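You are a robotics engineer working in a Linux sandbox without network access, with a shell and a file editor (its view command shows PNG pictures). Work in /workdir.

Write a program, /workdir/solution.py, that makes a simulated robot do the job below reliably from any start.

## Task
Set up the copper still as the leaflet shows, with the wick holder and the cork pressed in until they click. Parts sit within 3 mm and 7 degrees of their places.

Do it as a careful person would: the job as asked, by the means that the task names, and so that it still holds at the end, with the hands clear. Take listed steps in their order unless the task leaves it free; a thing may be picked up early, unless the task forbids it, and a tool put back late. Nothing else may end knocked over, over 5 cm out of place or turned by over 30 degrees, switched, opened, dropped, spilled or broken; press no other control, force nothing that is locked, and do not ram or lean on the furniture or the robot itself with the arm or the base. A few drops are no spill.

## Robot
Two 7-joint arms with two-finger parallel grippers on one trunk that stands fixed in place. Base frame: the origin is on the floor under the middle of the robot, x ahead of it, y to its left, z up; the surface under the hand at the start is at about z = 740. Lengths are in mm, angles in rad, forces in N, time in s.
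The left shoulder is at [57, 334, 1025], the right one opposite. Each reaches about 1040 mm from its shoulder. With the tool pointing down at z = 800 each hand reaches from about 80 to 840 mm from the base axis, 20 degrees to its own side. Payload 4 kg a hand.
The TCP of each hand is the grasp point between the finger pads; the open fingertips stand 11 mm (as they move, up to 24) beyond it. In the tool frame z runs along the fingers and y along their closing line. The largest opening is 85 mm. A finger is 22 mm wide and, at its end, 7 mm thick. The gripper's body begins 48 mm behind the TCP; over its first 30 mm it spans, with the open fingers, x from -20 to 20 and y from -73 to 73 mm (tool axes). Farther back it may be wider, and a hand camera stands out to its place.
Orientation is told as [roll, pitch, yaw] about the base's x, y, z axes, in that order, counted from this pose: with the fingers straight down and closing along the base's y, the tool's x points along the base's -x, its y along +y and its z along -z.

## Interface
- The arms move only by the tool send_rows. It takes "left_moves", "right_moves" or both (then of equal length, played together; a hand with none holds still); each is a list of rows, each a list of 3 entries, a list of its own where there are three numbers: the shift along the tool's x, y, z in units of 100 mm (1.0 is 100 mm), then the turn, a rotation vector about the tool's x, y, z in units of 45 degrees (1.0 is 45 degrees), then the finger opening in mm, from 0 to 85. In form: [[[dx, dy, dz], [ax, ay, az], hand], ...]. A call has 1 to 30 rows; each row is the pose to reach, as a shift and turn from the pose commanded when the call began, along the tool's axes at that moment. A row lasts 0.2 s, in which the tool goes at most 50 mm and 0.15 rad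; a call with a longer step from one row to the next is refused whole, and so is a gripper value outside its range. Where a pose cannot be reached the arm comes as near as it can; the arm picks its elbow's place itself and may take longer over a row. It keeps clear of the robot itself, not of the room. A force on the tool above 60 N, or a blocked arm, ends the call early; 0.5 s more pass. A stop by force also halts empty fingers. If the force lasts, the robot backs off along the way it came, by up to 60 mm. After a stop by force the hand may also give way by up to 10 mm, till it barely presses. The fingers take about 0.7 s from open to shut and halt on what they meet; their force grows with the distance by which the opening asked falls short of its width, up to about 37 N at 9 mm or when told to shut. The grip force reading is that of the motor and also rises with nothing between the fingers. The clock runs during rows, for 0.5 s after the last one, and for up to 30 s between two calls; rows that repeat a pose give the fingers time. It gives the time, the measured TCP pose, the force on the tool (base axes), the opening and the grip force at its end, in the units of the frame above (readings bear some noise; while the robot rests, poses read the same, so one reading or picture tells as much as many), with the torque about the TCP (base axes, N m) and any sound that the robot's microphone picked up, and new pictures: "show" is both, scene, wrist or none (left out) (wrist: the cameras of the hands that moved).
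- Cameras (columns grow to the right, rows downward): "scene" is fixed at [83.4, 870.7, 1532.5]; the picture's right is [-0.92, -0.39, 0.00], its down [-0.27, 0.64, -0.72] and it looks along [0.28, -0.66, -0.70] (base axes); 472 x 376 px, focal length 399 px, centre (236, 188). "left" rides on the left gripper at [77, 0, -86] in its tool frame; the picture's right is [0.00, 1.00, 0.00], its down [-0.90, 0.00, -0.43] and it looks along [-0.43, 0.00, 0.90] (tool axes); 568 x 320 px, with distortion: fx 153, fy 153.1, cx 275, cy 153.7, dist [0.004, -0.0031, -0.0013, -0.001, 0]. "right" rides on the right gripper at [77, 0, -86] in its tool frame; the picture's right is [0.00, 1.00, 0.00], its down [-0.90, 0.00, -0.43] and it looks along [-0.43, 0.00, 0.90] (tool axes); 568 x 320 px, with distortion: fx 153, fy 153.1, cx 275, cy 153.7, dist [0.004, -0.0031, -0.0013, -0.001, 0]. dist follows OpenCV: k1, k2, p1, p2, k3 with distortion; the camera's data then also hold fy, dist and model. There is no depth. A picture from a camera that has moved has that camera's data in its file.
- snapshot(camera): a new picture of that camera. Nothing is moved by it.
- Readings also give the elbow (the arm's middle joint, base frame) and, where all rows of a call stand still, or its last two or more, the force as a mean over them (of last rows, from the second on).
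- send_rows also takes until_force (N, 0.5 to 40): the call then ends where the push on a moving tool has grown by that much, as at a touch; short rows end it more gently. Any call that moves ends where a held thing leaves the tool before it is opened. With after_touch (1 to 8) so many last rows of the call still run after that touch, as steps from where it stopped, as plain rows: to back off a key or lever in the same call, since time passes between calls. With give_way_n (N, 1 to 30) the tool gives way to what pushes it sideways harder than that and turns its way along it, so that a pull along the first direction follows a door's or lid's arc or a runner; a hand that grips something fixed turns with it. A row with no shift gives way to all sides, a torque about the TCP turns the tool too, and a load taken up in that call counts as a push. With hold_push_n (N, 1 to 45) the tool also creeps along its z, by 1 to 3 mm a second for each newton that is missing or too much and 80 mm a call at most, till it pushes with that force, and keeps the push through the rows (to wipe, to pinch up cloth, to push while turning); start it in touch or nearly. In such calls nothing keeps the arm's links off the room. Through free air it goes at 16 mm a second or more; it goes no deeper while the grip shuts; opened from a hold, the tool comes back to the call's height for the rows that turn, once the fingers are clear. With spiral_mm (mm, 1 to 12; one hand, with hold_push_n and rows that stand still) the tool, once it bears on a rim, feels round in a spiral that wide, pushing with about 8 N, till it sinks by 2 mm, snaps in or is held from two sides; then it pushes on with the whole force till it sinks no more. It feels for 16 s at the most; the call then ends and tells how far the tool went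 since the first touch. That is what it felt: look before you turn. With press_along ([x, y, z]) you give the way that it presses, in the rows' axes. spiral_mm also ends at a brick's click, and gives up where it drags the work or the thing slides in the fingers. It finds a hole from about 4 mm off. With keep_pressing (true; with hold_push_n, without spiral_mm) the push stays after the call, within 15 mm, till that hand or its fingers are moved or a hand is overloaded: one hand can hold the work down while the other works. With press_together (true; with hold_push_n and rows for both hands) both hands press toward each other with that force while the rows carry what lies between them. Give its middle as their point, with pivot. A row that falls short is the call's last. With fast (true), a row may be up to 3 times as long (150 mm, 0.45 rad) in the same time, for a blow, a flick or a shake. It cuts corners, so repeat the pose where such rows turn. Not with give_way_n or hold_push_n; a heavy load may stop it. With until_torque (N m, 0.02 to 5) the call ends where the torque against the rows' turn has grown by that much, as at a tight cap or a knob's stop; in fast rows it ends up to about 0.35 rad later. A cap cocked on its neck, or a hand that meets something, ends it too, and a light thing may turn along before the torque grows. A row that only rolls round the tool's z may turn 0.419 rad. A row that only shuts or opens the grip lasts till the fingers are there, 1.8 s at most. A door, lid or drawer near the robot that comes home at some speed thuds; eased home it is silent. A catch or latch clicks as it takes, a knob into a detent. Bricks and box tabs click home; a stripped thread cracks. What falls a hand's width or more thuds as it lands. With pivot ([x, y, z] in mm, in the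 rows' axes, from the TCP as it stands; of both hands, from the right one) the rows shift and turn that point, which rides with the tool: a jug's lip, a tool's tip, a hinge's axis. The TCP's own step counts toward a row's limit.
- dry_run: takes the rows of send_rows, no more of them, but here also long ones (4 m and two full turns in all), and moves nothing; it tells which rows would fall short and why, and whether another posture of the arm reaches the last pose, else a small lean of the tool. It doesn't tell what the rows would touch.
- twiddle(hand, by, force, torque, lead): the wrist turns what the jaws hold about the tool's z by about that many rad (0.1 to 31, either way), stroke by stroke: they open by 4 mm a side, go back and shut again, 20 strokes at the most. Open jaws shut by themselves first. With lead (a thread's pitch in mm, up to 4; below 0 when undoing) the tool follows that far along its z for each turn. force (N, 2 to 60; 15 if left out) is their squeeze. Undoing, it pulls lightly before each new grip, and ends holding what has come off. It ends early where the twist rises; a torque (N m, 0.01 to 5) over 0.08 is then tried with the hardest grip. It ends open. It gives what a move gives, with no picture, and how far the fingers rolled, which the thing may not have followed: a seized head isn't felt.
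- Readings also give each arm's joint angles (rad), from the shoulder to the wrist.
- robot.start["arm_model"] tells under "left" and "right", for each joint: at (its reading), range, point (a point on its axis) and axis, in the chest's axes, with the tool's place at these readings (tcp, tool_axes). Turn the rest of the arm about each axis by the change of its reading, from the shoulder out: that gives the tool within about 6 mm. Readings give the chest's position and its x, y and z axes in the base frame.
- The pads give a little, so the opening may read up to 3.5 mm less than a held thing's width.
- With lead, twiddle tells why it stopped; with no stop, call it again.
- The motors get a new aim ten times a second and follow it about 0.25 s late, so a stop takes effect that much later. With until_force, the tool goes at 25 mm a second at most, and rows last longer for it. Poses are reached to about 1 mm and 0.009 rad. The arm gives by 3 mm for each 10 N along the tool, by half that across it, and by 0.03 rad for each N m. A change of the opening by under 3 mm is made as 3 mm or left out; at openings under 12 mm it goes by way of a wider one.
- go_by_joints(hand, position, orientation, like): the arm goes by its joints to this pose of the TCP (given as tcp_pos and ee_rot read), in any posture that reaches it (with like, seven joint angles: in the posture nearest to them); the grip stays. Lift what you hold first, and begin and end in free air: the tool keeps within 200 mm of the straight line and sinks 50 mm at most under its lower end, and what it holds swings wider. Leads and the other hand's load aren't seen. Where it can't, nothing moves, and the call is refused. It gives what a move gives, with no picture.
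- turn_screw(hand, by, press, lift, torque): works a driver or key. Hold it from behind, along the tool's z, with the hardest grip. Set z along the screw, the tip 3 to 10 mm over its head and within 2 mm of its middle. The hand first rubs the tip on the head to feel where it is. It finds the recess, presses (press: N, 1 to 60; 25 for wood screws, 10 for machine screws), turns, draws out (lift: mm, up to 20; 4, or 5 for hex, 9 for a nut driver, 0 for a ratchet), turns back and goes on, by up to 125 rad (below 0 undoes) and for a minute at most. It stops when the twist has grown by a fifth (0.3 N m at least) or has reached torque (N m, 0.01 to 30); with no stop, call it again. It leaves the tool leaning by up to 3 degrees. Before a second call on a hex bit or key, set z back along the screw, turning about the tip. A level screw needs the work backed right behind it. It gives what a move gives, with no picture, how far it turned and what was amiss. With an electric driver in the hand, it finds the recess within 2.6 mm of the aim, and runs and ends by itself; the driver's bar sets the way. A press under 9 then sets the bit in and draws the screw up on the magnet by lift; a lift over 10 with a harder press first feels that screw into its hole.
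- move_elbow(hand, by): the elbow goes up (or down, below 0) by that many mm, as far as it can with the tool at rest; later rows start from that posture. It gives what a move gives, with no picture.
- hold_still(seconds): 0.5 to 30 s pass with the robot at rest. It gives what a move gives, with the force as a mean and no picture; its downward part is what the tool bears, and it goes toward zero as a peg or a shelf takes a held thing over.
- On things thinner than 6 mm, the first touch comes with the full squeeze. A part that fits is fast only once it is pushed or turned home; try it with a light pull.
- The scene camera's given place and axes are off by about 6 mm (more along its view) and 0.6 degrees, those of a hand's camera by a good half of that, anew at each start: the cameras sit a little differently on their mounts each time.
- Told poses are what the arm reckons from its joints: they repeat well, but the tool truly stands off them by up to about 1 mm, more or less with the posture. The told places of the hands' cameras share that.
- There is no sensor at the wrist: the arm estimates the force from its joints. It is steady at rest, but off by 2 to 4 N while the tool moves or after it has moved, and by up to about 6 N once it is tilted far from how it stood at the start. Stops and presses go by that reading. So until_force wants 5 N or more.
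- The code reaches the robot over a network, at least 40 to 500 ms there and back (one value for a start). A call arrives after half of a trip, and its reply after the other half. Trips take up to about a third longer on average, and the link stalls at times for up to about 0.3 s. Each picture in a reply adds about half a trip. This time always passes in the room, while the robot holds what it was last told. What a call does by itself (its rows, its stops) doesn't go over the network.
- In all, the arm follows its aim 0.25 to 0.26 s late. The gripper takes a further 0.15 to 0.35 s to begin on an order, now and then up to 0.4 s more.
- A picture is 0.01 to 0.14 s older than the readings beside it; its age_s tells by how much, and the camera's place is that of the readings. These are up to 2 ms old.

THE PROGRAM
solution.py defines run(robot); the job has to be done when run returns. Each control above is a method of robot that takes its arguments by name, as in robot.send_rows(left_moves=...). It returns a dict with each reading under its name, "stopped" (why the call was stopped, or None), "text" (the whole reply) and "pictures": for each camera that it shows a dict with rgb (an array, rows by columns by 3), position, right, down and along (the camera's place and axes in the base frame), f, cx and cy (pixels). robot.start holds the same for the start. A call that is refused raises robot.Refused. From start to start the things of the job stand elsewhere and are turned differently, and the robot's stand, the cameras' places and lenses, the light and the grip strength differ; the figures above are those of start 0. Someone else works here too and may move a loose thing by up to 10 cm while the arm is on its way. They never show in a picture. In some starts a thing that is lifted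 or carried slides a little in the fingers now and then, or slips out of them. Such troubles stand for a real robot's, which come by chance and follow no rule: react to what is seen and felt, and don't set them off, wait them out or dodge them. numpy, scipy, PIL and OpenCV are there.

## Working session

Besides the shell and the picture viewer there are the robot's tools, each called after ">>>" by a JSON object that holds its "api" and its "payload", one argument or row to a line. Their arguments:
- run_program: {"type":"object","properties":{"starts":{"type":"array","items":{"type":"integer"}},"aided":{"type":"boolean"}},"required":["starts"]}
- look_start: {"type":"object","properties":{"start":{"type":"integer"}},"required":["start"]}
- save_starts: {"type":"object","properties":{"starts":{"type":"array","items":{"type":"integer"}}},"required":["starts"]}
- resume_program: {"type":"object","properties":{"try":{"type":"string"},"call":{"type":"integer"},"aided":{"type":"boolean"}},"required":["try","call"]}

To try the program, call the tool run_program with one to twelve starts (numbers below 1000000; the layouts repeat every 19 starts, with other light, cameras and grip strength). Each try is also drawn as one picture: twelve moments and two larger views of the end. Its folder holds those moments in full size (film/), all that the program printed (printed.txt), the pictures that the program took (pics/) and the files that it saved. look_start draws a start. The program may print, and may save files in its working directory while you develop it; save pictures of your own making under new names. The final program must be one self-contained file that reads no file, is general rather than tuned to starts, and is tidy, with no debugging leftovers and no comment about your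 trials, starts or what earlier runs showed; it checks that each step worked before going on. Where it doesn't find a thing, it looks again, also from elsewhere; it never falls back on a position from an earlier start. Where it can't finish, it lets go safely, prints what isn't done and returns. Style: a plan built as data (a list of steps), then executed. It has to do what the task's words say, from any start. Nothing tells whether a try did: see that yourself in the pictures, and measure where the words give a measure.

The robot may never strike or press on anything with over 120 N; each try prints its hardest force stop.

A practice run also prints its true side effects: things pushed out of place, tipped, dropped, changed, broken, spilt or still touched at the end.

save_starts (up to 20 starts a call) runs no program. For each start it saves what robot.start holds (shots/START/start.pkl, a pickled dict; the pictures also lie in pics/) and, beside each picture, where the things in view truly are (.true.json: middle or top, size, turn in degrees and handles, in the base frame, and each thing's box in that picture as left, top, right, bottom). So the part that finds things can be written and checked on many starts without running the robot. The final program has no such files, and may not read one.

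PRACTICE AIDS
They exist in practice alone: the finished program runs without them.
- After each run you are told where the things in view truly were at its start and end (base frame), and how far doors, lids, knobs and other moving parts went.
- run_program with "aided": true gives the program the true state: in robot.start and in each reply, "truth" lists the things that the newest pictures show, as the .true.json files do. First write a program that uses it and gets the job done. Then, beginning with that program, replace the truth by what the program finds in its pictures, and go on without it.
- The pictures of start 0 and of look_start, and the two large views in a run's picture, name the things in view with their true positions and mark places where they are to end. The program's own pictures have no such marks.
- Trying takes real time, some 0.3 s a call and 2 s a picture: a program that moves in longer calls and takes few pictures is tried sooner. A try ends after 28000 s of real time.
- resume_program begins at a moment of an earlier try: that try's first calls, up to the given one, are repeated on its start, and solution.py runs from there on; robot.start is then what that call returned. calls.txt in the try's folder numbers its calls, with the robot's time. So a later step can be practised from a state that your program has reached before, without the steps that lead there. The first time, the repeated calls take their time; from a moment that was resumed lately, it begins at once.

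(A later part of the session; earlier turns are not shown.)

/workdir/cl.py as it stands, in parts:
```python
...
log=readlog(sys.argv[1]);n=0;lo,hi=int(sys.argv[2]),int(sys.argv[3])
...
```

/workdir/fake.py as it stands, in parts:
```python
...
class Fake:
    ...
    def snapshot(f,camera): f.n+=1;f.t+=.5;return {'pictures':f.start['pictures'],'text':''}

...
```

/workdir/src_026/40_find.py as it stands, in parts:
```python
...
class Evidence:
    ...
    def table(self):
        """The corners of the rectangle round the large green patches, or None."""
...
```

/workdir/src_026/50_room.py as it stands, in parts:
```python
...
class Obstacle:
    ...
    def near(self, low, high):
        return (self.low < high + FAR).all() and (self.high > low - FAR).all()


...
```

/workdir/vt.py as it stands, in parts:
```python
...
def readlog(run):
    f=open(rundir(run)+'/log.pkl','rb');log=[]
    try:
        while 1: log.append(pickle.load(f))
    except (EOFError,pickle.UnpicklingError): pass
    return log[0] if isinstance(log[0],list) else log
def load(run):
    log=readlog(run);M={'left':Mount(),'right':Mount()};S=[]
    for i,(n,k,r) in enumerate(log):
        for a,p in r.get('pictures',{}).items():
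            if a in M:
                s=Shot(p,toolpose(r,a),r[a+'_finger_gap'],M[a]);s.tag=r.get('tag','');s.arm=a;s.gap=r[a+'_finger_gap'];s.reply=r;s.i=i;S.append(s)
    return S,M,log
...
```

```bash
cd /workdir && grep -v '# DEV$' src/75_grasp.py; grep -n "PIPE" src/45_kit.py | head -20
```

```text
# ---------------------------------------------------------------- choosing how to take a part

@dataclass(eq=False)
class Hold:
    """One way of having a part in the fingers: the tool's pose in the part's frame, the part's width,
    and the middle and the length of the line along which the pads touch it."""
    cost: float
    shape: Shape
    tool: np.ndarray
    width: float
    pivot: np.ndarray
    contact: float

    @cached_property
    def clean(self):
        """Whether nothing but the pads touches the part."""
        boxes = np.vstack([finger_boxes(self.width + 3), HAND_BOXES])
        return box_clearance(boxes, carry(inverse(self.tool), self.shape.points)) > 1

    def heft(self, place):
        """What it costs that the part's weight, which goes by its surface, tries to swing it between the pads."""
        lever = np.cross(self.shape.centre - self.pivot, place[2, :3]) @ self.tool[:3, 1]
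        return (len(self.shape.points) * lever / self.contact / 4600) ** 2


@dataclass
class Berth:
    """Where a part is while it is taken or let go of, and how wide the fingers open there."""
    cost: float
    place: np.ndarray
    opening: float


@dataclass
class Transfer:
    """Which hand takes a part how, where from and where to."""
    cost: float
    hand: Hand
    hold: Hold
    start: Berth
    end: Berth


def family_of(shape, grip, axes):
    """The holds with these tool axes in which the pads get enough of a grip's line, the best first."""
    line, family = np.linspace(grip.start, grip.end, 60), []
    line, span = line[np.argsort(line @ axes[:, 2])], np.linalg.norm(line[-1] - line[0])
    sideways = (line[-1] - line[0]) @ axes[:, 2] < span / 2
    step, along = 1.5 if span < 14 else 3.0, (line - line[0]) @ axes[:, 0] * sideways
    offsets = np.array(list(itertools.product(np.arange(along.min() - 12, along.max() + 13, step), (0,),
                                              np.arange(-3, 9 + min(span, 20), step))))
    x, _, z = np.moveaxis((line - line[0]) @ axes - offsets[:, None], -1, 0)
    touches = (np.abs(x) < PAD - 1) & (z < -1) & (z > -30)
    contacts = touches.mean(1) * span
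    for i in np.flatnonzero(contacts > grip.least):
        aside, deep = x[i, touches[i]].mean(), -z[i, touches[i]].mean()
        cost = grip.doubt + 10 / contacts[i] + (aside / 8) ** 2 + 2 / deep + deep / 60
        tool = pose(line[0] + axes @ (offsets[i] - UP * fingertip(grip.width)), axes)
        family.append(Hold(cost, shape, tool, grip.width, line[touches[i]].mean(0), contacts[i]))
    return sorted(family, key=lambda hold: hold.cost)


@lru_cache(maxsize=None)
def holds_of(kind):
    """The ways of holding a part, in families that have the tool turned alike."""
    families = [family_of(kind.shape, grip, turn(grip.turned) @ tool_axes(flip, lean)) for grip in kind.grips
                for flip in ((0, np.pi) if kind.period or not grip.leans else (0,))
                for lean in (np.arange(-12, 13) / 4 if grip.leans else (0,))]
    return [family for family in families if family]


def spins_of(kind, place):
    """The poses that a part at this place has when it is turned into itself."""
    if kind.period:
        return [place @ pose(yaw=yaw) for yaw in np.arange(0, WHOLE - 0.1, kind.period)]
    level, count = (np.arctan2(place[2, 1], place[2, 0]), 96) if tilt_of(place) > 0.1 else (-yaw_of(place), 36)
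    return [place @ pose(yaw=level + yaw) for yaw in np.arange(count) * WHOLE / count]


@lru_cache(maxsize=None)
def hand_skin(width, opening):
    """Points on the open fingers; and on the whole hand, with the fingertips as they close to a width."""
    fingers = np.vstack([skin(*box, 4.0) for box in finger_boxes(opening)[[0, 1, 5, 6]]])
    coarse = np.vstack([finger_boxes(opening)[[2, 3, 4, 7, 8, 9]], HAND_BOXES]) + [[-3], [3]]
    others = [skin(*box, 4.0) for box in finger_boxes(width)[::5]] + [skin(*box, 12.0) for box in coarse]
    return len(fingers), np.vstack([fingers, *others]).T.astype(np.float32)


class Site:
    """A place where a part is to be taken or left, straight from above.  It keeps how high
    the hand has to stay round it, for several clearances."""
    CLEARANCES, DREADS = (1.5, 3, 5, 8), (np.inf, 4.0, 1.0, 0.3, 0.0)
    SPAN = 330

    def __init__(self, room, thing, place, rise=50.0):
        self.kind, self.rise = KINDS[thing.name], rise
        self.places = np.array(spins_of(self.kind, place))
        self.corner = np.r_[place[:2, 3] - self.SPAN - 0.5, 0]
        others = self.relief(np.vstack([body.points + UP * 2 * body.margin for body in room.bodies([thing])]), 13)
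        self.heights = np.stack([cv2.dilate(others, disc(c)).ravel() + c / 2.5 for c in self.CLEARANCES])
        self.own = cv2.dilate(self.relief(carry(place, thing.shape.points), 5), disc(1)).ravel()
        self.turns, self.strain, self.berth = map(lru_cache(maxsize=None), (self.turns, self.strain, self.berth))

    def relief(self, points, gap):
        """The greatest height of the points over each square millimetre, with narrow gaps closed."""
        heights = np.full((2 * self.SPAN,) * 2, TABLE, np.float32)
        cells = (points - self.corner)[:, :2].astype(int)
        within = ((cells >= 0) & (cells < 2 * self.SPAN)).all(1)
        np.maximum.at(heights, tuple(cells[within].T), points[within, 2].astype(np.float32))
        return cv2.morphologyEx(heights, cv2.MORPH_CLOSE, np.ones((gap, gap)))

    def crowding(self, tool, width, opening):
        """What it costs that the hand comes near to things."""
        fingers, points = hand_skin(width, opening)
        x, y, z = np.float32(tool[:3, :3]) @ points + np.float32(tool[:3, 3] - self.corner)[:, None]
        cells = x.astype(int) * 2 * self.SPAN + y.astype(int)
        if (z[:fingers] < self.own.take(cells[:fingers])).any():
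            return np.inf
        return self.DREADS[(z > self.heights.take(cells, axis=1, mode="clip")).all(1).sum()]

    def turns(self, hand, lead):
        """The part's spins that suit a family of holds, the likeliest first, with what their slants cost."""
        tools = self.places @ lead.tool
        outward = unit((tools[0, :3, 3] - hand.chain.shoulder) * (1, 1, 0))
        tilts, rolls = np.arccos(np.clip(-tools[:, 2, 2], -1, 1)), np.abs(tools[:, 2, 1])
        costs = 0.7 * tilts ** 2 + 0.1 * (1 - tools[:, :3, 0] @ outward) + 5 * rolls ** 2
        return [(costs[i], i) for i in np.argsort(costs) if tilts[i] < 1.65 and (rolls[i] < 0.55 or len(tools) == 1)]

    def strain(self, hand, lead, spin):
        """What the arm's posture costs for a family of holds, down there and above."""
        tools = [shifted(self.places[spin] @ lead.tool, UP * up) for up in (self.rise, 0)]
        if not hand.chain.in_reach(tools[0]) or hand.clearance(tools[0], HAND_BOXES) < ROOMY + 2:
            return np.inf
        postures = [hand.chain.posture(tool) for tool in tools]
        for margin, cost in ((25, 0.0), (8, 2.5)):
            ease = min(hand.ease(joints, margin) for joints in postures)
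            if ease > 0:
                return cost + 2 * max(0, 0.55 - ease) if ease > LEEWAY else np.inf
        return np.inf

    def berth(self, hand, lead, hold):
        """The best way for a hand to be here with a hold, or None."""
        best, limit = None, 8.0
        tips = carry(hold.tool, corners(finger_boxes(hold.width)[::5]).reshape(-1, 3))
        lowest = (self.places[:, 2, :3] @ tips.T).min(1) + self.places[:, 2, 3]
        for slant, spin in self.turns(hand, lead):
            if slant >= limit:
                break
            place = self.places[spin]
            base = slant + self.strain(hand, lead, spin) + hold.heft(place) if lowest[spin] > TABLE + 0.6 else np.inf
            for extra, pinch in ((6, 1.2), (10, 0.3), (15, 0.0)):
                if base + pinch < limit:
                    opening = min(max(hold.width + extra, 14), 85)
                    cost = base + pinch + self.crowding(place @ hold.tool, hold.width, opening)
                    if cost < limit:
                        best, limit = Berth(cost, place, opening), cost - 0.03
        return best


def plan_transfer(hands, here, there, limit, backward=False):
    """The best way under the limit for one of the hands to bring a part from one site to another, or None.
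    backward: the second site is the likelier one to rule a hold out."""
    best, options = None, []
    for family, hand in itertools.product(holds_of(here.kind), hands):
        turns = [site.turns(hand, family[0]) for site in (here, there)]
        if all(turns):
            # after failures, other holds get their chance
            whim = hand.failures // 2 * (1 + np.sin(1e3 * family[0].cost * hand.failures))
            options.append((family[0].cost + turns[0][0][0] + turns[1][0][0] + whim, family, hand))
    for least, family, hand in sorted(options, key=first):
        sites, lead = (there, here) if backward else (here, there), family[0]
        if least >= limit or not all(any(site.strain(hand, lead, spin) < np.inf for _, spin in site.turns(hand, lead))
                                     for site in sites):
            continue
        for hold in family:
            cost, berths = least + hold.cost - lead.cost, []
            for site in sites:
                berth = cost < limit and hold.clean and site.berth(hand, lead, hold)
                cost += berth.cost - site.turns(hand, lead)[0][0] if berth else np.inf
                berths.append(berth)
            if cost < limit:
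                best, limit = Transfer(cost, hand, hold, *berths[::-1 if backward else 1]), 0.93 * cost
    return best


def free_spots(room, thing):
    """Open places on the table, those that are roomy and near to the thing first."""
    others = np.vstack([body.points[::3, :2] for body in room.bodies([thing])])
    low, high = (np.sort(room.table, axis=0)[1:3] + np.outer((1, -1), (45, 70))
                 + np.outer((1, -1), (1, 1)) * thing.shape.reach)
    grid = np.stack(np.meshgrid(*[np.arange(a, b, 25) for a, b in zip(low, high)]), -1).reshape(-1, 2)
    free = cKDTree(others).query(grid)[0] - thing.shape.reach
    worth = (np.minimum(free, 110) - np.linalg.norm(grid - thing.middle[:2], axis=1) / 8
             - np.maximum(np.linalg.norm(np.abs(grid) - (57, 250), axis=1) - 520, 0))
    spots = []
    for i in np.argsort(-worth):
        if free[i] > 20 and len(spots) < 6 and all(np.linalg.norm(grid[i] - spot) > 90 for spot in spots):
            spots.append(grid[i])
    return spots


def stops_at(room, thing, spot, rest):
    """The sites on a spot of the table where a thing rests so, turned this way and that."""
    for yaw in np.arange(0, max(KINDS[thing.name].period_at(rest), 0.1), np.pi / 3):
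        place = pose(yaw=yaw) @ rest
        yield Site(room, thing, shifted(place, (*(spot - carry(place, thing.shape.middle)[:2]), TABLE)))


def plan_tipping(hands, thing, here, tilts, limit):
    """The best way to set a thing down in the open at the first of these tilts that can be had, or None."""
    best, room = None, hands[0].room
    for tilt in tilts:
        for spot in free_spots(room, thing)[:4]:
            for stop in stops_at(room, thing, spot, tipped(thing.shape, tilt)):
                best = plan_transfer(hands, here, stop, 0.9 * best.cost if best else limit) or best
        if best:
            break
    return best


def plan_relay(hands, thing, here, there, limit):
    """The best way to set a thing down in the open so that it can be brought on from there, or None.
    With no site to bring it to, it is to be stood up on the spot."""
    best, room = None, hands[0].room
    like_now = sorted(here.kind.steady, key=lambda rest: abs(tilt_of(rest) - min(tilt_of(thing.pose), np.pi / 2)))
    for rest, spot in itertools.product(like_now, free_spots(room, thing)):
        goal = there or next(stops_at(room, thing, spot, np.eye(4)))
        for stop in stops_at(room, thing, spot, rest):
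            relay = plan_transfer(hands, here, stop, limit - 1.5)
            onward = relay and plan_transfer(hands, stop, goal, limit - relay.cost, backward=True)
            if onward:
                best, limit = relay, 0.9 * (relay.cost + onward.cost)
        if best:
            return best
    return None


def plan_takeover(offer, thing, there, limit):
    """The best way for the other hand to bring on what one hand offers to it, or None."""
    hand, room, tool = offer.hand, offer.hand.room, offer.end.place @ offer.hold.tool
    if not hand.can_back_off(tool):
        return None
    room.add(hand.figure(tool, hand.chain.posture(tool), offer.hold.width))
    onward = plan_transfer([hand.other], Site(room, thing, offer.end.place),
                           Site(room, thing, there.places[0], there.rise), limit)
    del room.things[hand.name]
    return onward


def plan_handover(hands, thing, here, there, limit):
    """The best way to hold a thing upright in the air, clear of the board, for the other hand to bring it on."""
    best, room = None, hands[0].room
    spots = itertools.product((360, 440, 520), (-150, -50, 50, 150, 280))
    for spot in sorted(spots, key=lambda spot: -np.linalg.norm(room.things["board"].middle[:2] - spot)):
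        for yaw in np.arange(4) * np.pi / 2:
            meeting = Site(room, thing, pose((*spot, TABLE + 220), yaw=yaw))
            meeting.own[:] = TABLE      # a finger may be under the thing, as it leaves backward
            offer = plan_transfer(hands, here, meeting, limit - 1.5, backward=True)
            onward = offer and plan_takeover(offer, thing, there, limit - offer.cost)
            if onward:
                best, limit = offer, 0.9 * (offer.cost + onward.cost)
        if best:
            return best
    return None
75:         "pipe rack": (PIPE_RACK, {"pipe": (0, 0, 21)})}
98:             pipe=Kind(PIPE, *[Grip(10, (-34, 0, 45), (0, 0, 48.2), (roll, 0, 0)) for roll in (0, -0.3, 0.3)],
```

```bash
cd /workdir && python3 - <<'E'
import cv2,glob,numpy as np
ims=[]
for k in range(410,420):
    f=sorted(glob.glob(f'runs/026_start{k}/film/*.png'))[-1]
    im=cv2.imread(f);cv2.putText(im,str(k),(5,20),0,.7,(0,255,255),2);ims.append(im)
print(ims[0].shape)
ims+= [ims[0]*0]*2
cv2.imwrite('/tmp/m.png',np.vstack([np.hstack(ims[i:i+4]) for i in range(0,12,4)]))
# board x,y,yaw ; boiler-side xy list ; cooler-side xy list ; pipe
T={410:((529,113,-4),[(467,118),(466,118),(467,118),(467,118)],[(601,108),(600,108)],(533,113,-4)),
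411:((520,24,-81),[(510,85),(509,85),(510,86)],[(530,-47),(532,-47)],(521,20,-81)),
412:((658,105,-100),[(668,166),(668,167)],[(645,34),(646,33),(646,35)],(657,101,-100)),
413:((589,-30,93),[(592,-92),(593,-91),(592,-90),(591,-90)],[(585,43),(585,44)],(588,-24,93)),
414:((596,-42,-84),[(590,20),(591,19),(590,19)],[(603,-114),(604,-113),(604,-114)],(597,-47,-84)),
415:((580,88,-92),[(583,150),(582,149),(582,150)],[(578,16)],(580,84,-92)),
416:((528,-35,-91),[(527,27),(528,28),(528,27)],[(527,-108),(527,-107),(526,-107),(526,-108)],(527,-39,-91)),
417:((518,-51,-95),[(523,10),(523,11),(524,11),(524,10)],[(512,-123),(511,-122)],(518,-55,-96)),
418:((531,117,97),[(539,55),(538,55)],[(522,189),(522,188)],(530,121,97)),
419:((500,20,-90),[(500,83),(500,82)],[(500,-52)],(500,16,-90))}
for k,(b,B,C,p) in T.items():
    u=np.array([np.cos(np.radians(b[2])),np.sin(np.radians(b[2]))]);o=np.array(b[:2])
    print(k,'boiler side',np.linalg.norm(np.array(B)-(o-62*u),axis=1).max().round(1),'cooler side',np.linalg.norm(np.array(C)-(o+72*u),axis=1).max().round(1),'pipe',np.linalg.norm(p[:2]-(o+4.5*u)).round(1),p[2]-b[2])
E
```

```text
(400, 640, 3)
410 boiler side 1.3 cooler side 0.8 pipe 0.6 0
411 boiler side 1.3 cooler side 1.3 pipe 0.5 0
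412 boiler side 1.2 cooler side 1.2 pipe 0.5 0
413 boiler side 2.3 cooler side 2.1 pipe 1.7 0
414 boiler side 1.6 cooler side 0.8 pipe 0.7 0
415 boiler side 1.0 cooler side 0.5 pipe 0.5 0
416 boiler side 2.1 cooler side 1.3 pipe 1.0 0
417 boiler side 1.0 cooler side 1.0 pipe 0.6 -1
418 boiler side 0.7 cooler side 0.6 pipe 0.6 0
419 boiler side 1.0 cooler side 0.0 pipe 0.5 0
```

View /tmp/m.png

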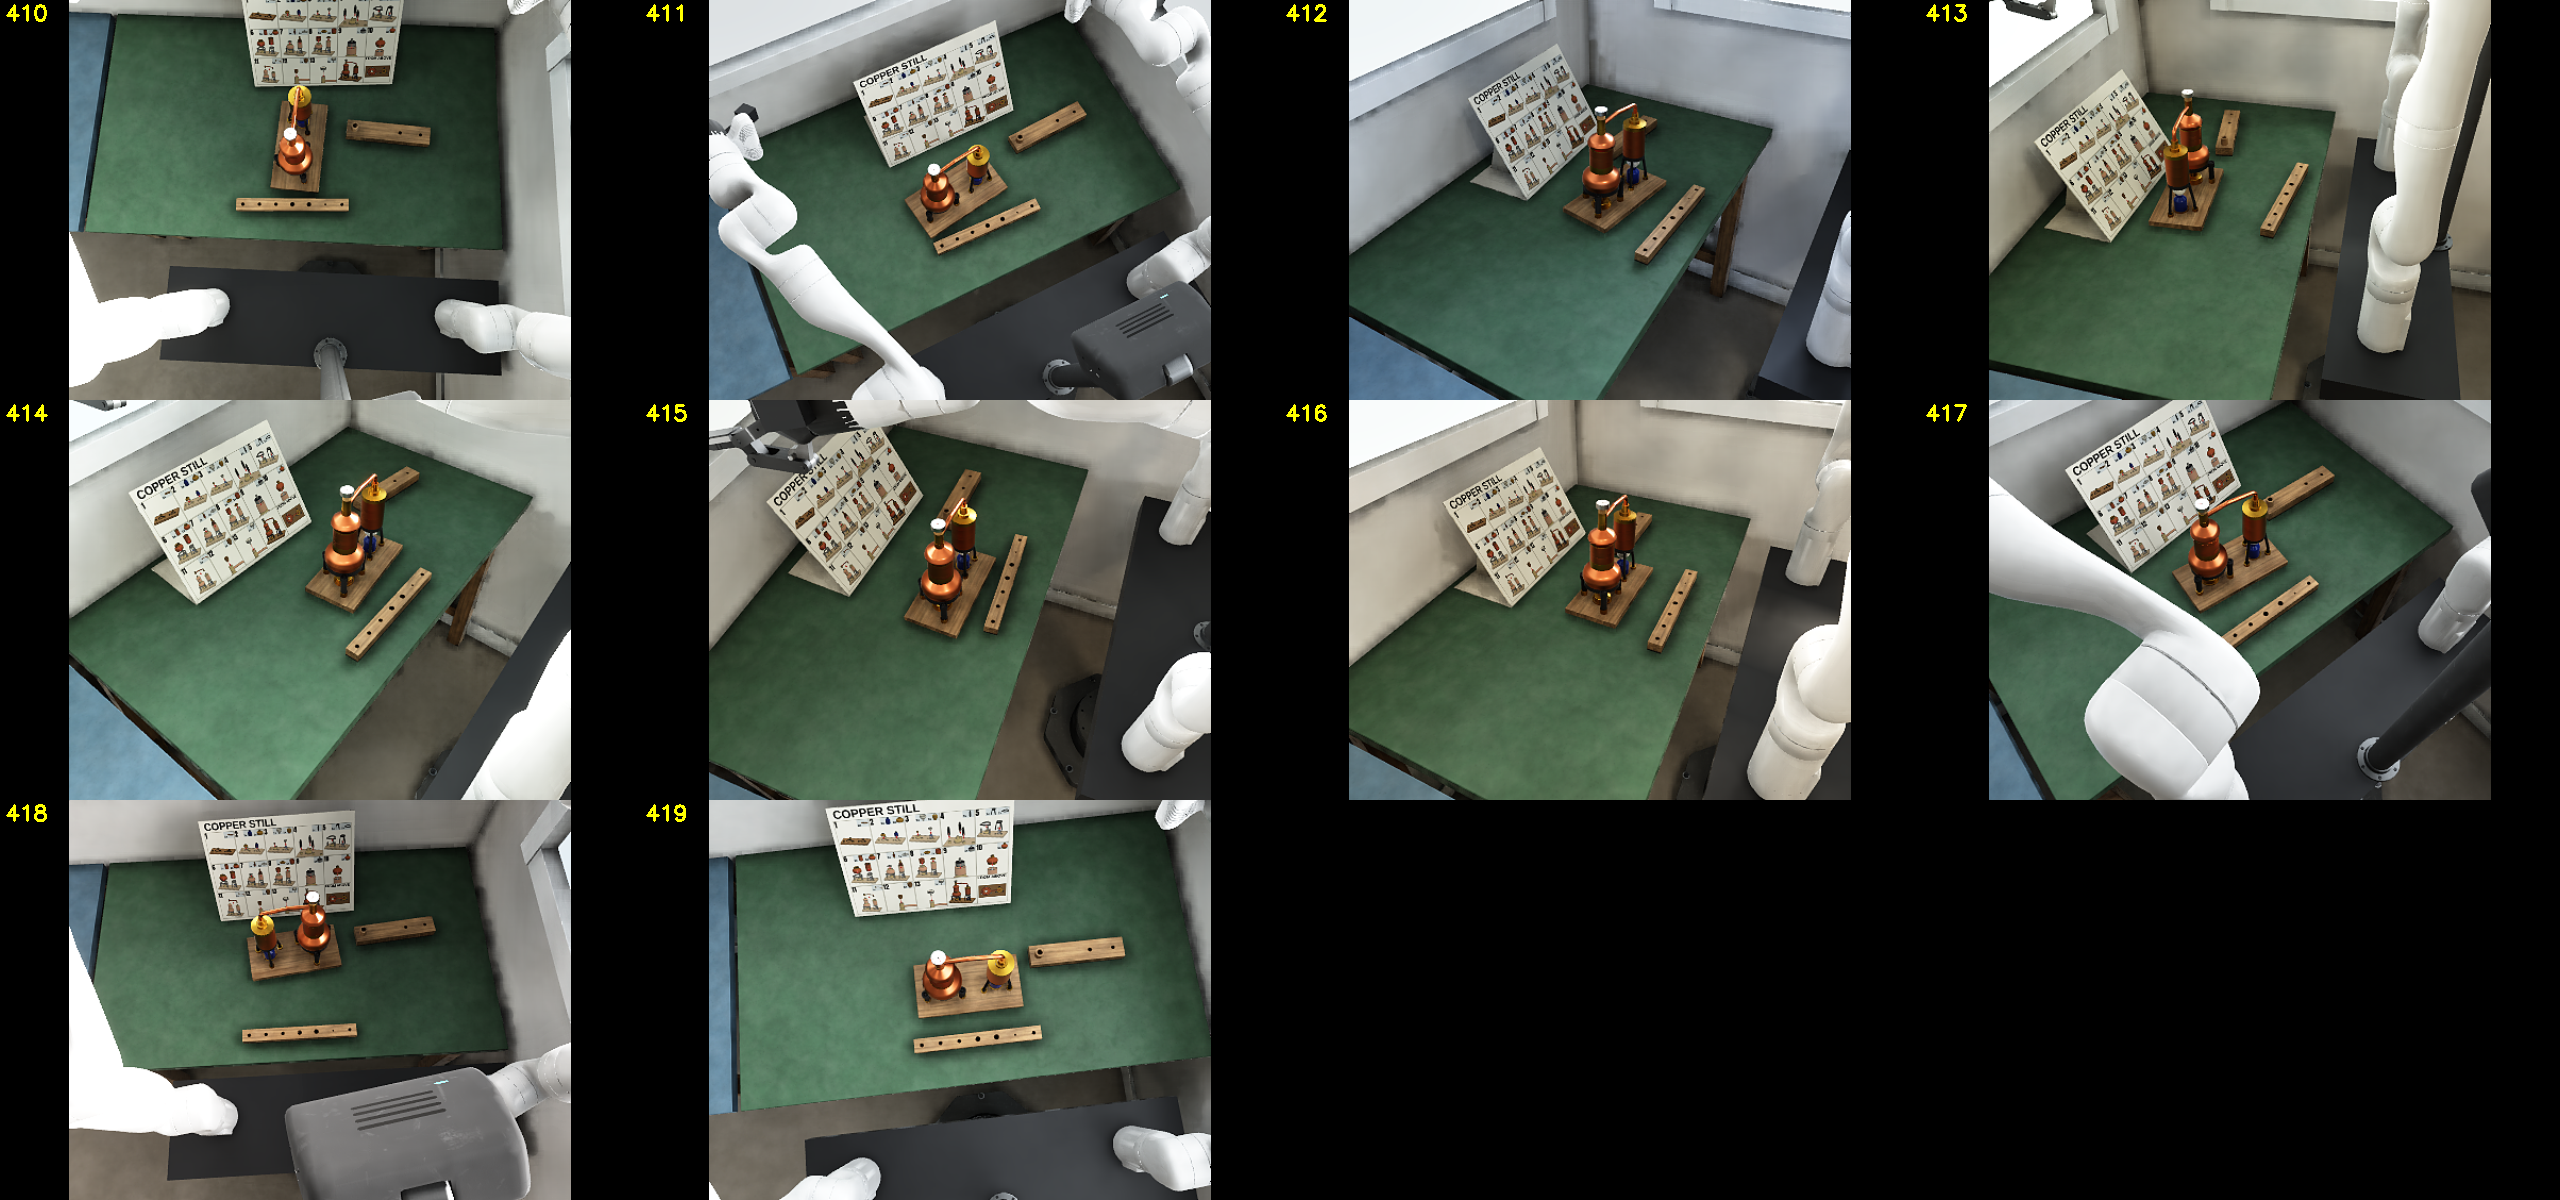

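```bash
cd /workdir && cmp solution.py solution_026.py && cat > solution.py <<'E'
import pickle
def run(robot):
    s = robot.start
    print(s["text"])
    pickle.dump({k: v for k, v in s.items() if k != "pictures"}, open("blocked.pkl", "wb"))
    for cam in ("scene", "right"):
        robot.snapshot(camera=cam)
    print(robot.hold_still(seconds=1)["text"])
E
```

```text
(no output)
```

>>> {"api": "resume_program", "payload": {
  "try": "026_start412",
  "call": 639,
  "aided": false
}}

```text
start 412: the program ran to its end; ended at 1231 s after 3 calls; force stops 0; side effects: none; picture: runs/027_start412/film.png
truly, at the start (base frame, mm): still board middle [658.0, 105.0, 756.0], turned -100.0 degrees; spirit lamp middle [524.0, 459.0, 753.0], turned -9.0 degrees; iron leg middle [489.0, 277.0, 786.0], turned -93.0 degrees; iron leg middle [487.0, 230.0, 786.0], turned -93.0 degrees; iron leg middle [485.0, 184.0, 786.0], turned -93.0 degrees; trivet ring middle [789.0, 512.0, 746.0], turned 104.0 degrees; copper boiler middle [734.0, 335.0, 774.0], turned -115.0 degrees; sieve plate middle [507.0, 375.0, 748.0], turned 156.0 degrees; copper column middle [641.0, 460.0, 768.0], turned 62.0 degrees; lavender basket middle [518.0, 536.0, 763.0], turned -112.0 degrees; onion dome middle [613.0, 341.0, 770.0], turned -81.0 degrees; blue flask middle [523.0, -333.0, 765.0], turned 81.0 degrees; small funnel middle [645.0, -297.0, 756.0], turned 1.0 degrees; cooler tripod middle [512.0, -205.0, 786.0], turned 152.0 degrees; cooler can middle [603.0, -383.0, 787.0], turned -27.0 degrees; cooling coil middle [704.0, -139.0, 761.0], turned -31.0 degrees
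truly, at the end (base frame, mm): still board middle [658.0, 105.0, 756.0], turned -100.0 degrees; spirit lamp middle [668.0, 166.0, 771.0], turned -49.0 degrees; iron leg middle [719.0, 158.0, 792.0], turned -42.0 degrees; iron leg middle [650.0, 215.0, 792.0], turned -42.0 degrees; iron leg middle [635.0, 126.0, 792.0], turned -93.0 degrees; trivet ring middle [663.0, 160.0, 818.0], turned 140.0 degrees; copper boiler middle [668.0, 167.0, 850.0], turned -135.0 degrees; sieve plate middle [668.0, 166.0, 879.0], turned 66.0 degrees; copper column middle [667.0, 167.0, 903.0], turned 32.0 degrees; lavender basket middle [669.0, 168.0, 916.0], turned 148.0 degrees; onion dome middle [668.0, 167.0, 951.0], turned -101.0 degrees; blue flask middle [645.0, 34.0, 783.0], turned -139.0 degrees; small funnel middle [646.0, 33.0, 812.0], turned -19.0 degrees; cooler tripod middle [641.0, 29.0, 804.0], turned 140.0 degrees; cooler can middle [646.0, 35.0, 889.0], turned 42.0 degrees; cooling coil middle [645.0, 36.0, 895.0], turned -173.0 degrees
t: 1229.0
left_tcp_pos: [650.4, 476.4, 1444.2]
left_ee_rot: [-1.335, -0.239, 1.759]
left_force: [-0.9, 1.6, -2.6]
left_torque: [0.02, -0.38, -0.31]
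left_finger_gap: 35.9
left_grasp_force: 0.0
left_joint angles: [-0.215, -0.002, 0.031, 1.353, 0.002, 0.449, 1.815]
left_elbow: [59.0, 335.1, 1445.9]
right_tcp_pos: [757.1, -140.6, 864.5]
right_ee_rot: [-0.012, 0.708, -1.635]
right_force: [1.3, -0.1, -0.8]
right_torque: [0.18, 0.06, 0.36]
right_finger_gap: 25.3
right_grasp_force: 0.1
right_joint angles: [-0.126, 1.197, -0.38, 0.688, -0.374, 1.258, 1.611]
right_elbow: [446.9, -384.9, 1179.9]
right joints allow a turn about the tool's z of: [4.887, -1.571]
the right upper arm leant on something, up to 18 N
chest position: [0.0, -0.0, 1024.7]
chest axes: [[1.0, 0.0, 0.0], [0.0, 1.0, -0.0001], [0.0, 0.0001, 1.0]]
stops so far: 1
stopped in row 16 (right hand): the arm was blocked; the commanded pose is now the measured one
t: 1230.9
left_tcp_pos: [650.6, 476.4, 1444.0]
left_ee_rot: [-1.335, -0.239, 1.759]
left_force: [-1.0, 1.4, -2.6]
left_mean force: [-0.94, 1.51, -2.61]
left_torque: [0.02, -0.39, -0.28]
left_finger_gap: 35.9
left_grasp_force: 0.2
left_joint angles: [-0.215, -0.002, 0.031, 1.353, 0.002, 0.449, 1.815]
left_elbow: [59.0, 335.1, 1445.9]
right_tcp_pos: [757.2, -140.5, 865.1]
right_ee_rot: [-0.009, 0.708, -1.634]
right_force: [1.1, -0.1, -0.9]
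right_mean force: [1.16, -0.17, -0.85]
right_torque: [0.23, 0.01, 0.33]
right_finger_gap: 25.3
right_grasp_force: 0.1
right_joint angles: [-0.126, 1.196, -0.382, 0.691, -0.372, 1.257, 1.611]
right_elbow: [447.0, -384.9, 1180.9]
the right upper arm leant on something, up to 6 N
chest position: [0.1, -0.0, 1024.7]
chest axes: [[1.0, 0.0, -0.0001], [0.0, 1.0, -0.0001], [0.0001, 0.0001, 1.0]]
stops so far: 1
```

```bash
cd /workdir && cp solution_026.py solution.py; export OMP_NUM_THREADS=1 OPENBLAS_NUM_THREADS=1; cat dev/rec.py; cat st.py; cat cl.py; ls runs/025_start399; python3 - <<'E'
import pickle,glob,re
for d in sorted(glob.glob('runs/02[015]_*')+glob.glob('runs/019_*')):
    try: log=pickle.load(open(d+'/log.pkl','rb'))
    except Exception as e: print(d,'no log',e);continue
    out=[]
    for i,x in enumerate(log):
        r=x[2] if len(x)>2 else None
        if isinstance(r,dict):
            m=re.findall(r'.*leant.*',r.get('text',''))
            if m: out.append((i,m,r.get('right_elbow')))
    print(d,len(log),out[:6])
E
```

```text
import pickle as _pk, time as _time
np.set_printoptions(precision=1, suppress=True, linewidth=200, floatmode='fixed')
_REC=[None]
class Rec:
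    """records all calls"""
    def __init__(s,robot):
        s._r=robot;s.start=robot.start;s.Refused=robot.Refused;s.tag='';s.f=open('log.pkl','wb');s.last=robot.start;s.n=0;s.put(('start',{},robot.start));_REC[0]=s;s.crew=None;s.txt=open('notes.txt','w')
    def put(s,x): _pk.dump(x,s.f);s.f.flush()
    def __getattr__(s,n):
        f=getattr(s._r,n)
        def g(**kw):
            t=_time.time();r=f(**kw);r['real']=_time.time()-t;r['tag']=s.tag;s.n+=1
            if 'left_tcp_pos' not in r: s.put((n,kw,{**{k:v for k,v in s.last.items() if k.startswith(('left_','right_','t'))},**r,'noread':1}))
            else: s.last=r;s.put((n,kw,r))
            return r
        return g
def state_of(c):
    return dict(fix={h.name:h.mount.fix for h in c.hands},table=c.room.table,things={k:t.pose for k,t in c.room.things.items()},opening={h.name:h.opening for h in c.hands},home={h.name:h.is_parked for h in c.hands},loads={h.name:(h.load.name,h.hold,c.plan.hold.pivot) for h in c.hands if h.load})
def note(*a,**k):
    s=_REC[0]
    if not s: return
    line=' '.join(str(x) for x in (s.n,)+a);print(line,file=s.txt,flush=True)
    if a[0] in('END','slip'): print(line)
    s.put(('note',dict(k,line=line,what=a[0],state=state_of(s.crew) if s.crew and s.crew.room else None),{}))
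def said(r): return [l for l in r["text"].split("\n") if not l.startswith(("left_", "right_", "chest", "t:","left j","right j"))]
import os as _os
_K=int((_os.getcwd().split('start')+['0'])[1]);_rng=np.random.default_rng(_K)
def OFFSET(): return np.zeros(3)
# a Builder on the fake robot in the state of a note of a run
from t24 import *
from nv import shape_of
def crew_at(run,n0):
    log=readlog(run);n=0
    for name,k,r in log:
        if name=='note':
            if k['state']: st=k['state']
            if n>=n0: break
        else: n+=name!='start'
    f,c=prep(int(run.split('start')[1])%19);s=f.start=log[0][2];f.r.update(s);f.r['stopped']=None
    for h in c.hands:
        h.chain=f.ch[h.name]=Chain(s['arm_model'][h.name],np.array(s['chest position']));h.settle_elbow(h.home)
    c.know_table(st['table']);R=c.room;R.floor=TABLE+15
    for nm,p in st['things'].items(): R.add(Thing(nm,shape_of(nm),p,8*(nm=='leaflet')))
    for s in PLAN:
        if s.part in R.things and np.linalg.norm((R.things[s.part].pose-c.nominal(s.part))[:3,3])<6: c.fitted.append(s.part);c.unracked.add(s.part)
    return f,c
step_of=lambda n:next(s for s in PLAN if s.part==n)
# python3 cl.py RUN from to : list calls
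from vt import *
log=readlog(sys.argv[1]);n=0;lo,hi=int(sys.argv[2]),int(sys.argv[3])
np.set_printoptions(precision=1,floatmode='fixed')
for name,k,r in log:
    if name=='note':
        if lo<=n<=hi and (len(sys.argv)>4 or k['what']!='hold'): print('   #',k['line'][:130])
        continue
    n+=name!='start'
    if lo<=n<=hi and name!='snapshot':
        h='left' if 'left_moves' in k or k.get('hand')=='left' else 'right';rows=k.get(h+'_moves',[])
        print(n,name[:6],h[0],len(rows),{a:b for a,b in k.items() if a in('until_force','hold_push_n','spiral_mm')},(np.array(rows[-1][0])*100 if rows else ''),'->',np.array(r[h+'_tcp_pos']),'F',np.array(r[h+'_force']),'g',r[h+'_finger_gap'],'t',r['t'],(r['stopped'] or '')[:45],[l for l in r['text'].split('\n') if l.startswith('heard') or 'reach' in l])
calls.txt
film
film.png
log.pkl
notes.txt
pics
printed.txt
solution.pyTraceback (most recent call last):
  File "<stdin>", line 7, in <module>
KeyError: 2
```

View /workdir/runs/027_start412/film.png

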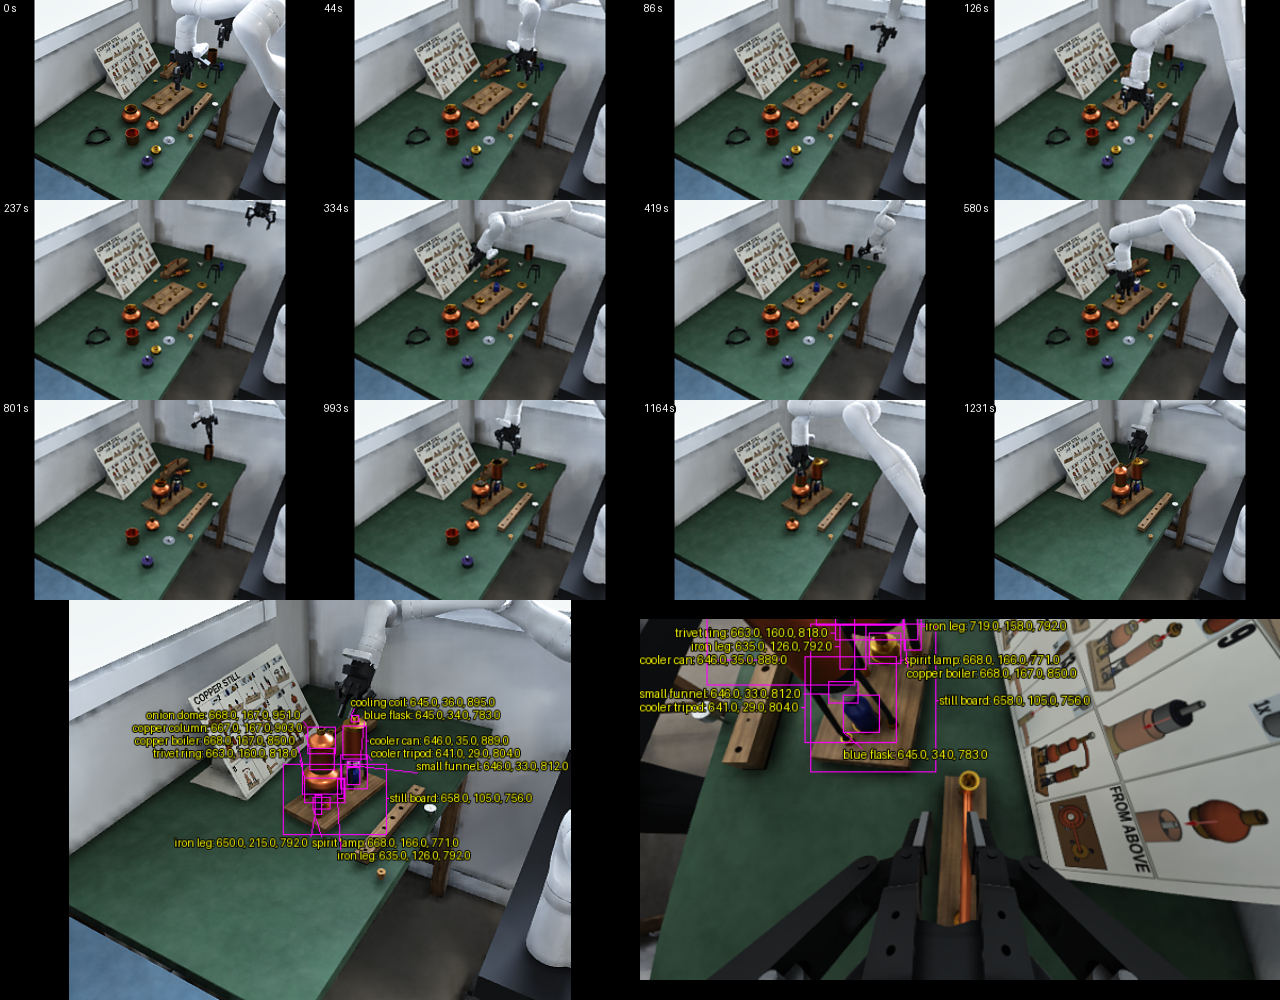

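```bash
cd /workdir && export OMP_NUM_THREADS=1 OPENBLAS_NUM_THREADS=1; cat > t130.py <<'E'
# leaning contacts and elbow-to-wall distances in logged runs
from vt import *
import glob,re,os
for d in sorted(sum((glob.glob(f'runs/{p}_*') for p in sys.argv[1:]),[])):
    if not os.path.exists(d+'/log.pkl'): continue
    log=readlog(d.split('/')[1]);n=0;out=[];table=None;near=[]
    for name,k,r in log:
        if name=='note':
            if k['state']: table=k['state']['table']
    edge=np.sort(table[:,1])[:2].mean() if table is not None else np.nan
    for name,k,r in log:
        if name=='note': continue
        n+=name!='start'
        if 'noread' in r: continue
        m=re.findall(r'.*leant.*',r.get('text',''))
        if m: out.append((n,m,np.round(r['right_elbow']).tolist()))
        near.append((round(r['right_elbow'][1]-edge),n,round(r['right_elbow'][2]),r['right_joint angles'][2]))
    print(d[5:],'edge',round(edge),'nearest',sorted(near)[:2],out[:5])
E
python3 t130.py 017 019 020 021 025 2>&1 | cut -c1-330
```

```text
017_start200 edge -670 nearest [(52, 481, 1231, -1.361), (131, 446, 1249, -0.606)] []
017_start201 edge -472 nearest [(64, 636, 1301, -0.274), (66, 664, 1250, -0.223)] [(637, ['the right upper arm leant on something, up to 62 N'], [415.0, -389.0, 1242.0]), (665, ['the right upper arm leant on something, up to 36 N'], [418.0, -406.0, 1232.0]), (667, ['the right upper arm leant on something, up to 67 N'], [419.0, -
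017_start202 edge -574 nearest [(67, 137, 1357, -0.834), (109, 116, 1385, -0.646)] []
017_start203 edge -481 nearest [(104, 203, 1344, -0.576), (108, 206, 1367, -0.164)] []
017_start204 edge -622 nearest [(99, 399, 1330, -0.508), (109, 398, 1344, -0.504)] []
017_start205 edge -634 nearest [(178, 535, 1185, -0.585), (179, 536, 1165, -0.571)] []
017_start206 edge -526 nearest [(60, 0, 1392, -1.335), (60, 3, 1392, -1.335)] []
017_start207 edge -622 nearest [(59, 561, 1362, -1.194), (64, 562, 1367, -1.211)] [(561, ['the right upper arm leant on something, up to 35 N'], [156.0, -563.0, 1362.0])]
019_start308 edge -526 nearest [(87, 108, 1168, -0.41), (108, 702, 1382, -0.609)] []
019_start309 edge -622 nearest [(87, 576, 1333, -0.817), (106, 0, 1353, -1.489)] []
019_start310 edge -574 nearest [(119, 507, 1397, -0.38), (126, 509, 1403, -0.539)] []
019_start311 edge -574 nearest [(91, 511, 1382, -0.597), (107, 0, 1390, -1.333)] []
019_start312 edge -526 nearest [(132, 573, 1364, -0.155), (133, 522, 1328, -0.264)] []
019_start313 edge -580 nearest [(136, 419, 1249, -0.92), (154, 546, 1337, -0.037)] []
019_start314 edge -675 nearest [(141, 465, 1250, -0.572), (143, 466, 1252, -0.614)] []
019_start315 edge -472 nearest [(84, 468, 1289, -0.246), (89, 478, 1287, -0.279)] []
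020_start380 edge -472 nearest [(90, 509, 1319, -0.469), (103, 512, 1339, -0.103)] []
020_start381 edge -580 nearest [(99, 363, 1356, -0.698), (114, 362, 1379, -0.59)] []
020_start382 edge -574 nearest [(91, 521, 1343, -0.48), (122, 158, 1364, -0.482)] []
020_start383 edge -526 nearest [(70, 534, 1339, -0.318), (70, 535, 1339, -0.318)] []
020_start384 edge -520 nearest [(86, 109, 1170, -0.365), (93, 108, 1206, -0.368)] []
020_start385 edge -622 nearest [(85, 647, 1368, -0.531), (147, 469, 1222, -0.906)] []
020_start386 edge -574 nearest [(84, 168, 1257, -0.342), (84, 169, 1258, -0.34)] []
020_start387 edge -589 nearest [(74, 0, 1371, -1.536), (74, 3, 1371, -1.536)] []
020_start388 edge -526 nearest [(85, 501, 1374, -0.538), (109, 590, 1329, -0.677)] []
020_start398 edge -628 nearest [(128, 0, 1364, -1.443), (128, 3, 1364, -1.443)] []
021_start389 edge -570 nearest [(99, 807, 1401, -0.614), (99, 998, 1375, -0.663)] []
021_start390 edge -676 nearest [(142, 482, 1248, -0.579), (143, 483, 1251, -0.62)] []
021_start391 edge -472 nearest [(86, 439, 1265, -0.248), (90, 449, 1289, -0.274)] []
021_start392 edge -574 nearest [(72, 0, 1352, -1.426), (72, 3, 1352, -1.426)] []
021_start393 edge -472 nearest [(84, 467, 1264, -0.22), (84, 468, 1264, -0.22)] []
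021_start394 edge -628 nearest [(215, 515, 1368, -0.176), (219, 557, 1427, -0.318)] []
021_start395 edge -628 nearest [(101, 456, 1322, -0.716), (123, 431, 1213, -0.55)] []
021_start396 edge -520 nearest [(65, 0, 1385, -1.129), (65, 3, 1385, -1.129)] []
021_start397 edge -628 nearest [(89, 509, 1327, -0.71), (92, 487, 1364, -0.611)] []
021_start403 edge 74 nearest [(-479, 0, 1385, -0.972), (-479, 3, 1385, -0.972)] []
025_start399 edge -472 nearest [(114, 517, 1361, 0.009), (122, 0, 1378, -0.717)] []
025_start400 edge -574 nearest [(102, 338, 1359, -0.646), (124, 337, 1390, -0.515)] []
025_start401 edge -574 nearest [(78, 0, 1369, -1.438), (78, 3, 1369, -1.438)] []
025_start402 edge -527 nearest [(142, 515, 1164, -0.01), (142, 517, 1151, -0.01)] []
025_start404 edge -628 nearest [(88, 658, 1364, -0.541), (145, 468, 1214, -0.951)] []
025_start405 edge -574 nearest [(107, 477, 1365, -0.372), (108, 476, 1371, -0.367)] []
025_start406 edge -574 nearest [(83, 0, 1376, -1.429), (83, 3, 1376, -1.429)] []
025_start407 edge -526 nearest [(87, 517, 1364, -0.424), (97, 510, 1389, -0.478)] []
025_start408 edge -568 nearest [(116, 0, 1381, -1.213), (116, 3, 1381, -1.213)] []
025_start409 edge -676 nearest [(133, 478, 1246, -0.682), (135, 477, 1244, -0.625)] []
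```

```bash
cd /workdir && export OMP_NUM_THREADS=1 OPENBLAS_NUM_THREADS=1; cat > t131.py <<'E'
import json,glob,cv2,numpy as np,sys
def cam(f):
    d=json.load(open(f));R=np.array([d['right'],d['down'],d['along']]);return d,R,np.array(d['position'])
def proj(f,P):
    d,R,p=cam(f);L=(np.asarray(P,float)-p)@R.T
    return np.c_[d['cx']+d['f']*L[:,0]/L[:,2],d['cy']+d.get('fy',d['f'])*L[:,1]/L[:,2]],L[:,2]
if __name__=='__main__':
    out=[]
    for f in sorted(glob.glob('runs/026_start412/pics/*.json')):
        if 'true' in f: continue
        uv,z=proj(f,[(x,-472,1120) for x in (350,450,550)])
        ok=(z>30)&(uv[:,0]>10)&(uv[:,0]<560)&(uv[:,1]>5)&(uv[:,1]<200)
        if ok.sum()>=1: out.append((f.split('/')[-1],int(ok.sum()),np.round(cam(f)[2]).tolist()))
    print(out)
E
python3 t131.py
```

```text
[('000_scene.json', 2, [98.0, 1149.0, 1610.0])]
```

```bash
cd /workdir && export OMP_NUM_THREADS=1 OPENBLAS_NUM_THREADS=1; cat > t132.py <<'E'
from t131 import *
import os
edges={0:-472,11:-472,13:-472,1:-580,2:-574,3:-526,4:-520,5:-622,6:-574,7:-589,8:-526,9:-570,10:-676,12:-574,14:-628,15:-628,16:-520,17:-628,18:-628}
out=[]
for d in sorted(glob.glob('runs/02[0156]_*')):
    k=int(d.split('start')[1])%19
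    for f in sorted(glob.glob(d+'/pics/*.json')):
        if 'true' in f or 'scene' in f: continue
        uv,z=proj(f,[(x,edges[k],1120) for x in (300,400,500,600,700)])
        ok=(z>30)&(uv[:,0]>10)&(uv[:,0]<560)&(uv[:,1]>5)&(uv[:,1]<230)
        if ok.sum()>=1: out.append((int(ok.sum()),f[5:],np.round(cam(f)[2]-(0,edges[k],0)).tolist()))
for o in sorted(out,reverse=True)[:25]: print(o)
E
python3 t132.py
```

```text
(5, '026_start417/pics/515_right.json', [446.0, 583.0, 1071.0])
(5, '026_start417/pics/510_right.json', [446.0, 583.0, 1157.0])
(5, '026_start416/pics/526_right.json', [462.0, 629.0, 1105.0])
(5, '026_start414/pics/752_left.json', [577.0, 718.0, 1167.0])
(5, '026_start414/pics/745_left.json', [578.0, 718.0, 1177.0])
(5, '025_start409/pics/611_left.json', [607.0, 640.0, 1105.0])
(5, '025_start409/pics/570_left.json', [671.0, 650.0, 1073.0])
(5, '025_start406/pics/577_left.json', [571.0, 629.0, 1105.0])
(5, '025_start405/pics/569_left.json', [566.0, 653.0, 1105.0])
(5, '020_start398/pics/547_right.json', [449.0, 581.0, 1071.0])
(5, '020_start398/pics/541_right.json', [450.0, 582.0, 1156.0])
(5, '020_start388/pics/810_left.json', [648.0, 743.0, 1164.0])
(5, '020_start388/pics/804_left.json', [648.0, 743.0, 1175.0])
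(5, '020_start382/pics/537_left.json', [577.0, 660.0, 979.0])
(5, '020_start382/pics/532_left.json', [576.0, 661.0, 1074.0])
(4, '025_start408/pics/515_right.json', [489.0, 593.0, 949.0])
(4, '025_start408/pics/509_right.json', [489.0, 594.0, 1039.0])
(4, '021_start390/pics/576_right.json', [569.0, 618.0, 946.0])
(4, '021_start390/pics/571_right.json', [568.0, 618.0, 1037.0])
(3, '025_start407/pics/520_right.json', [524.0, 620.0, 1074.0])
(3, '025_start402/pics/573_right.json', [480.0, 553.0, 1181.0])
(3, '021_start393/pics/524_right.json', [549.0, 589.0, 1073.0])
(3, '020_start388/pics/578_right.json', [522.0, 621.0, 1074.0])
(2, '020_start388/pics/583_right.json', [521.0, 620.0, 983.0])
(1, '025_start407/pics/806_right.json', [556.0, 702.0, 1139.0])
```

```bash
cd /workdir && export OMP_NUM_THREADS=1 OPENBLAS_NUM_THREADS=1; cat > t133.py <<'E'
from t131 import *
ims=[]
for f,e in (('026_start412/pics/000_scene',-472),('026_start410/pics/000_scene',-472),('026_start417/pics/510_right',-622),('026_start414/pics/752_left',-628)):
    f='runs/'+f;im=cv2.imread(f+'.png');s=1000/im.shape[1];im=cv2.resize(im,None,fx=s,fy=s,interpolation=cv2.INTER_CUBIC)
    for z,c in ((740,(0,255,255)),(1000,(0,0,255)),(1100,(0,255,0)),(1200,(255,0,0)),(1300,(255,0,255))):
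        uv,d=proj(f+'.json',[(x,e,z) for x in range(0,1000,50)])
        for p in uv[d>20]: cv2.circle(im,tuple(((p+.5)*s).astype(int).tolist()),2,c,-1)
    ims.append(im)
cv2.imwrite('/tmp/m.png',np.vstack([np.hstack(ims[:2]),np.hstack(ims[2:])]))
E
python3 t133.py
```

```text
(no output)
```

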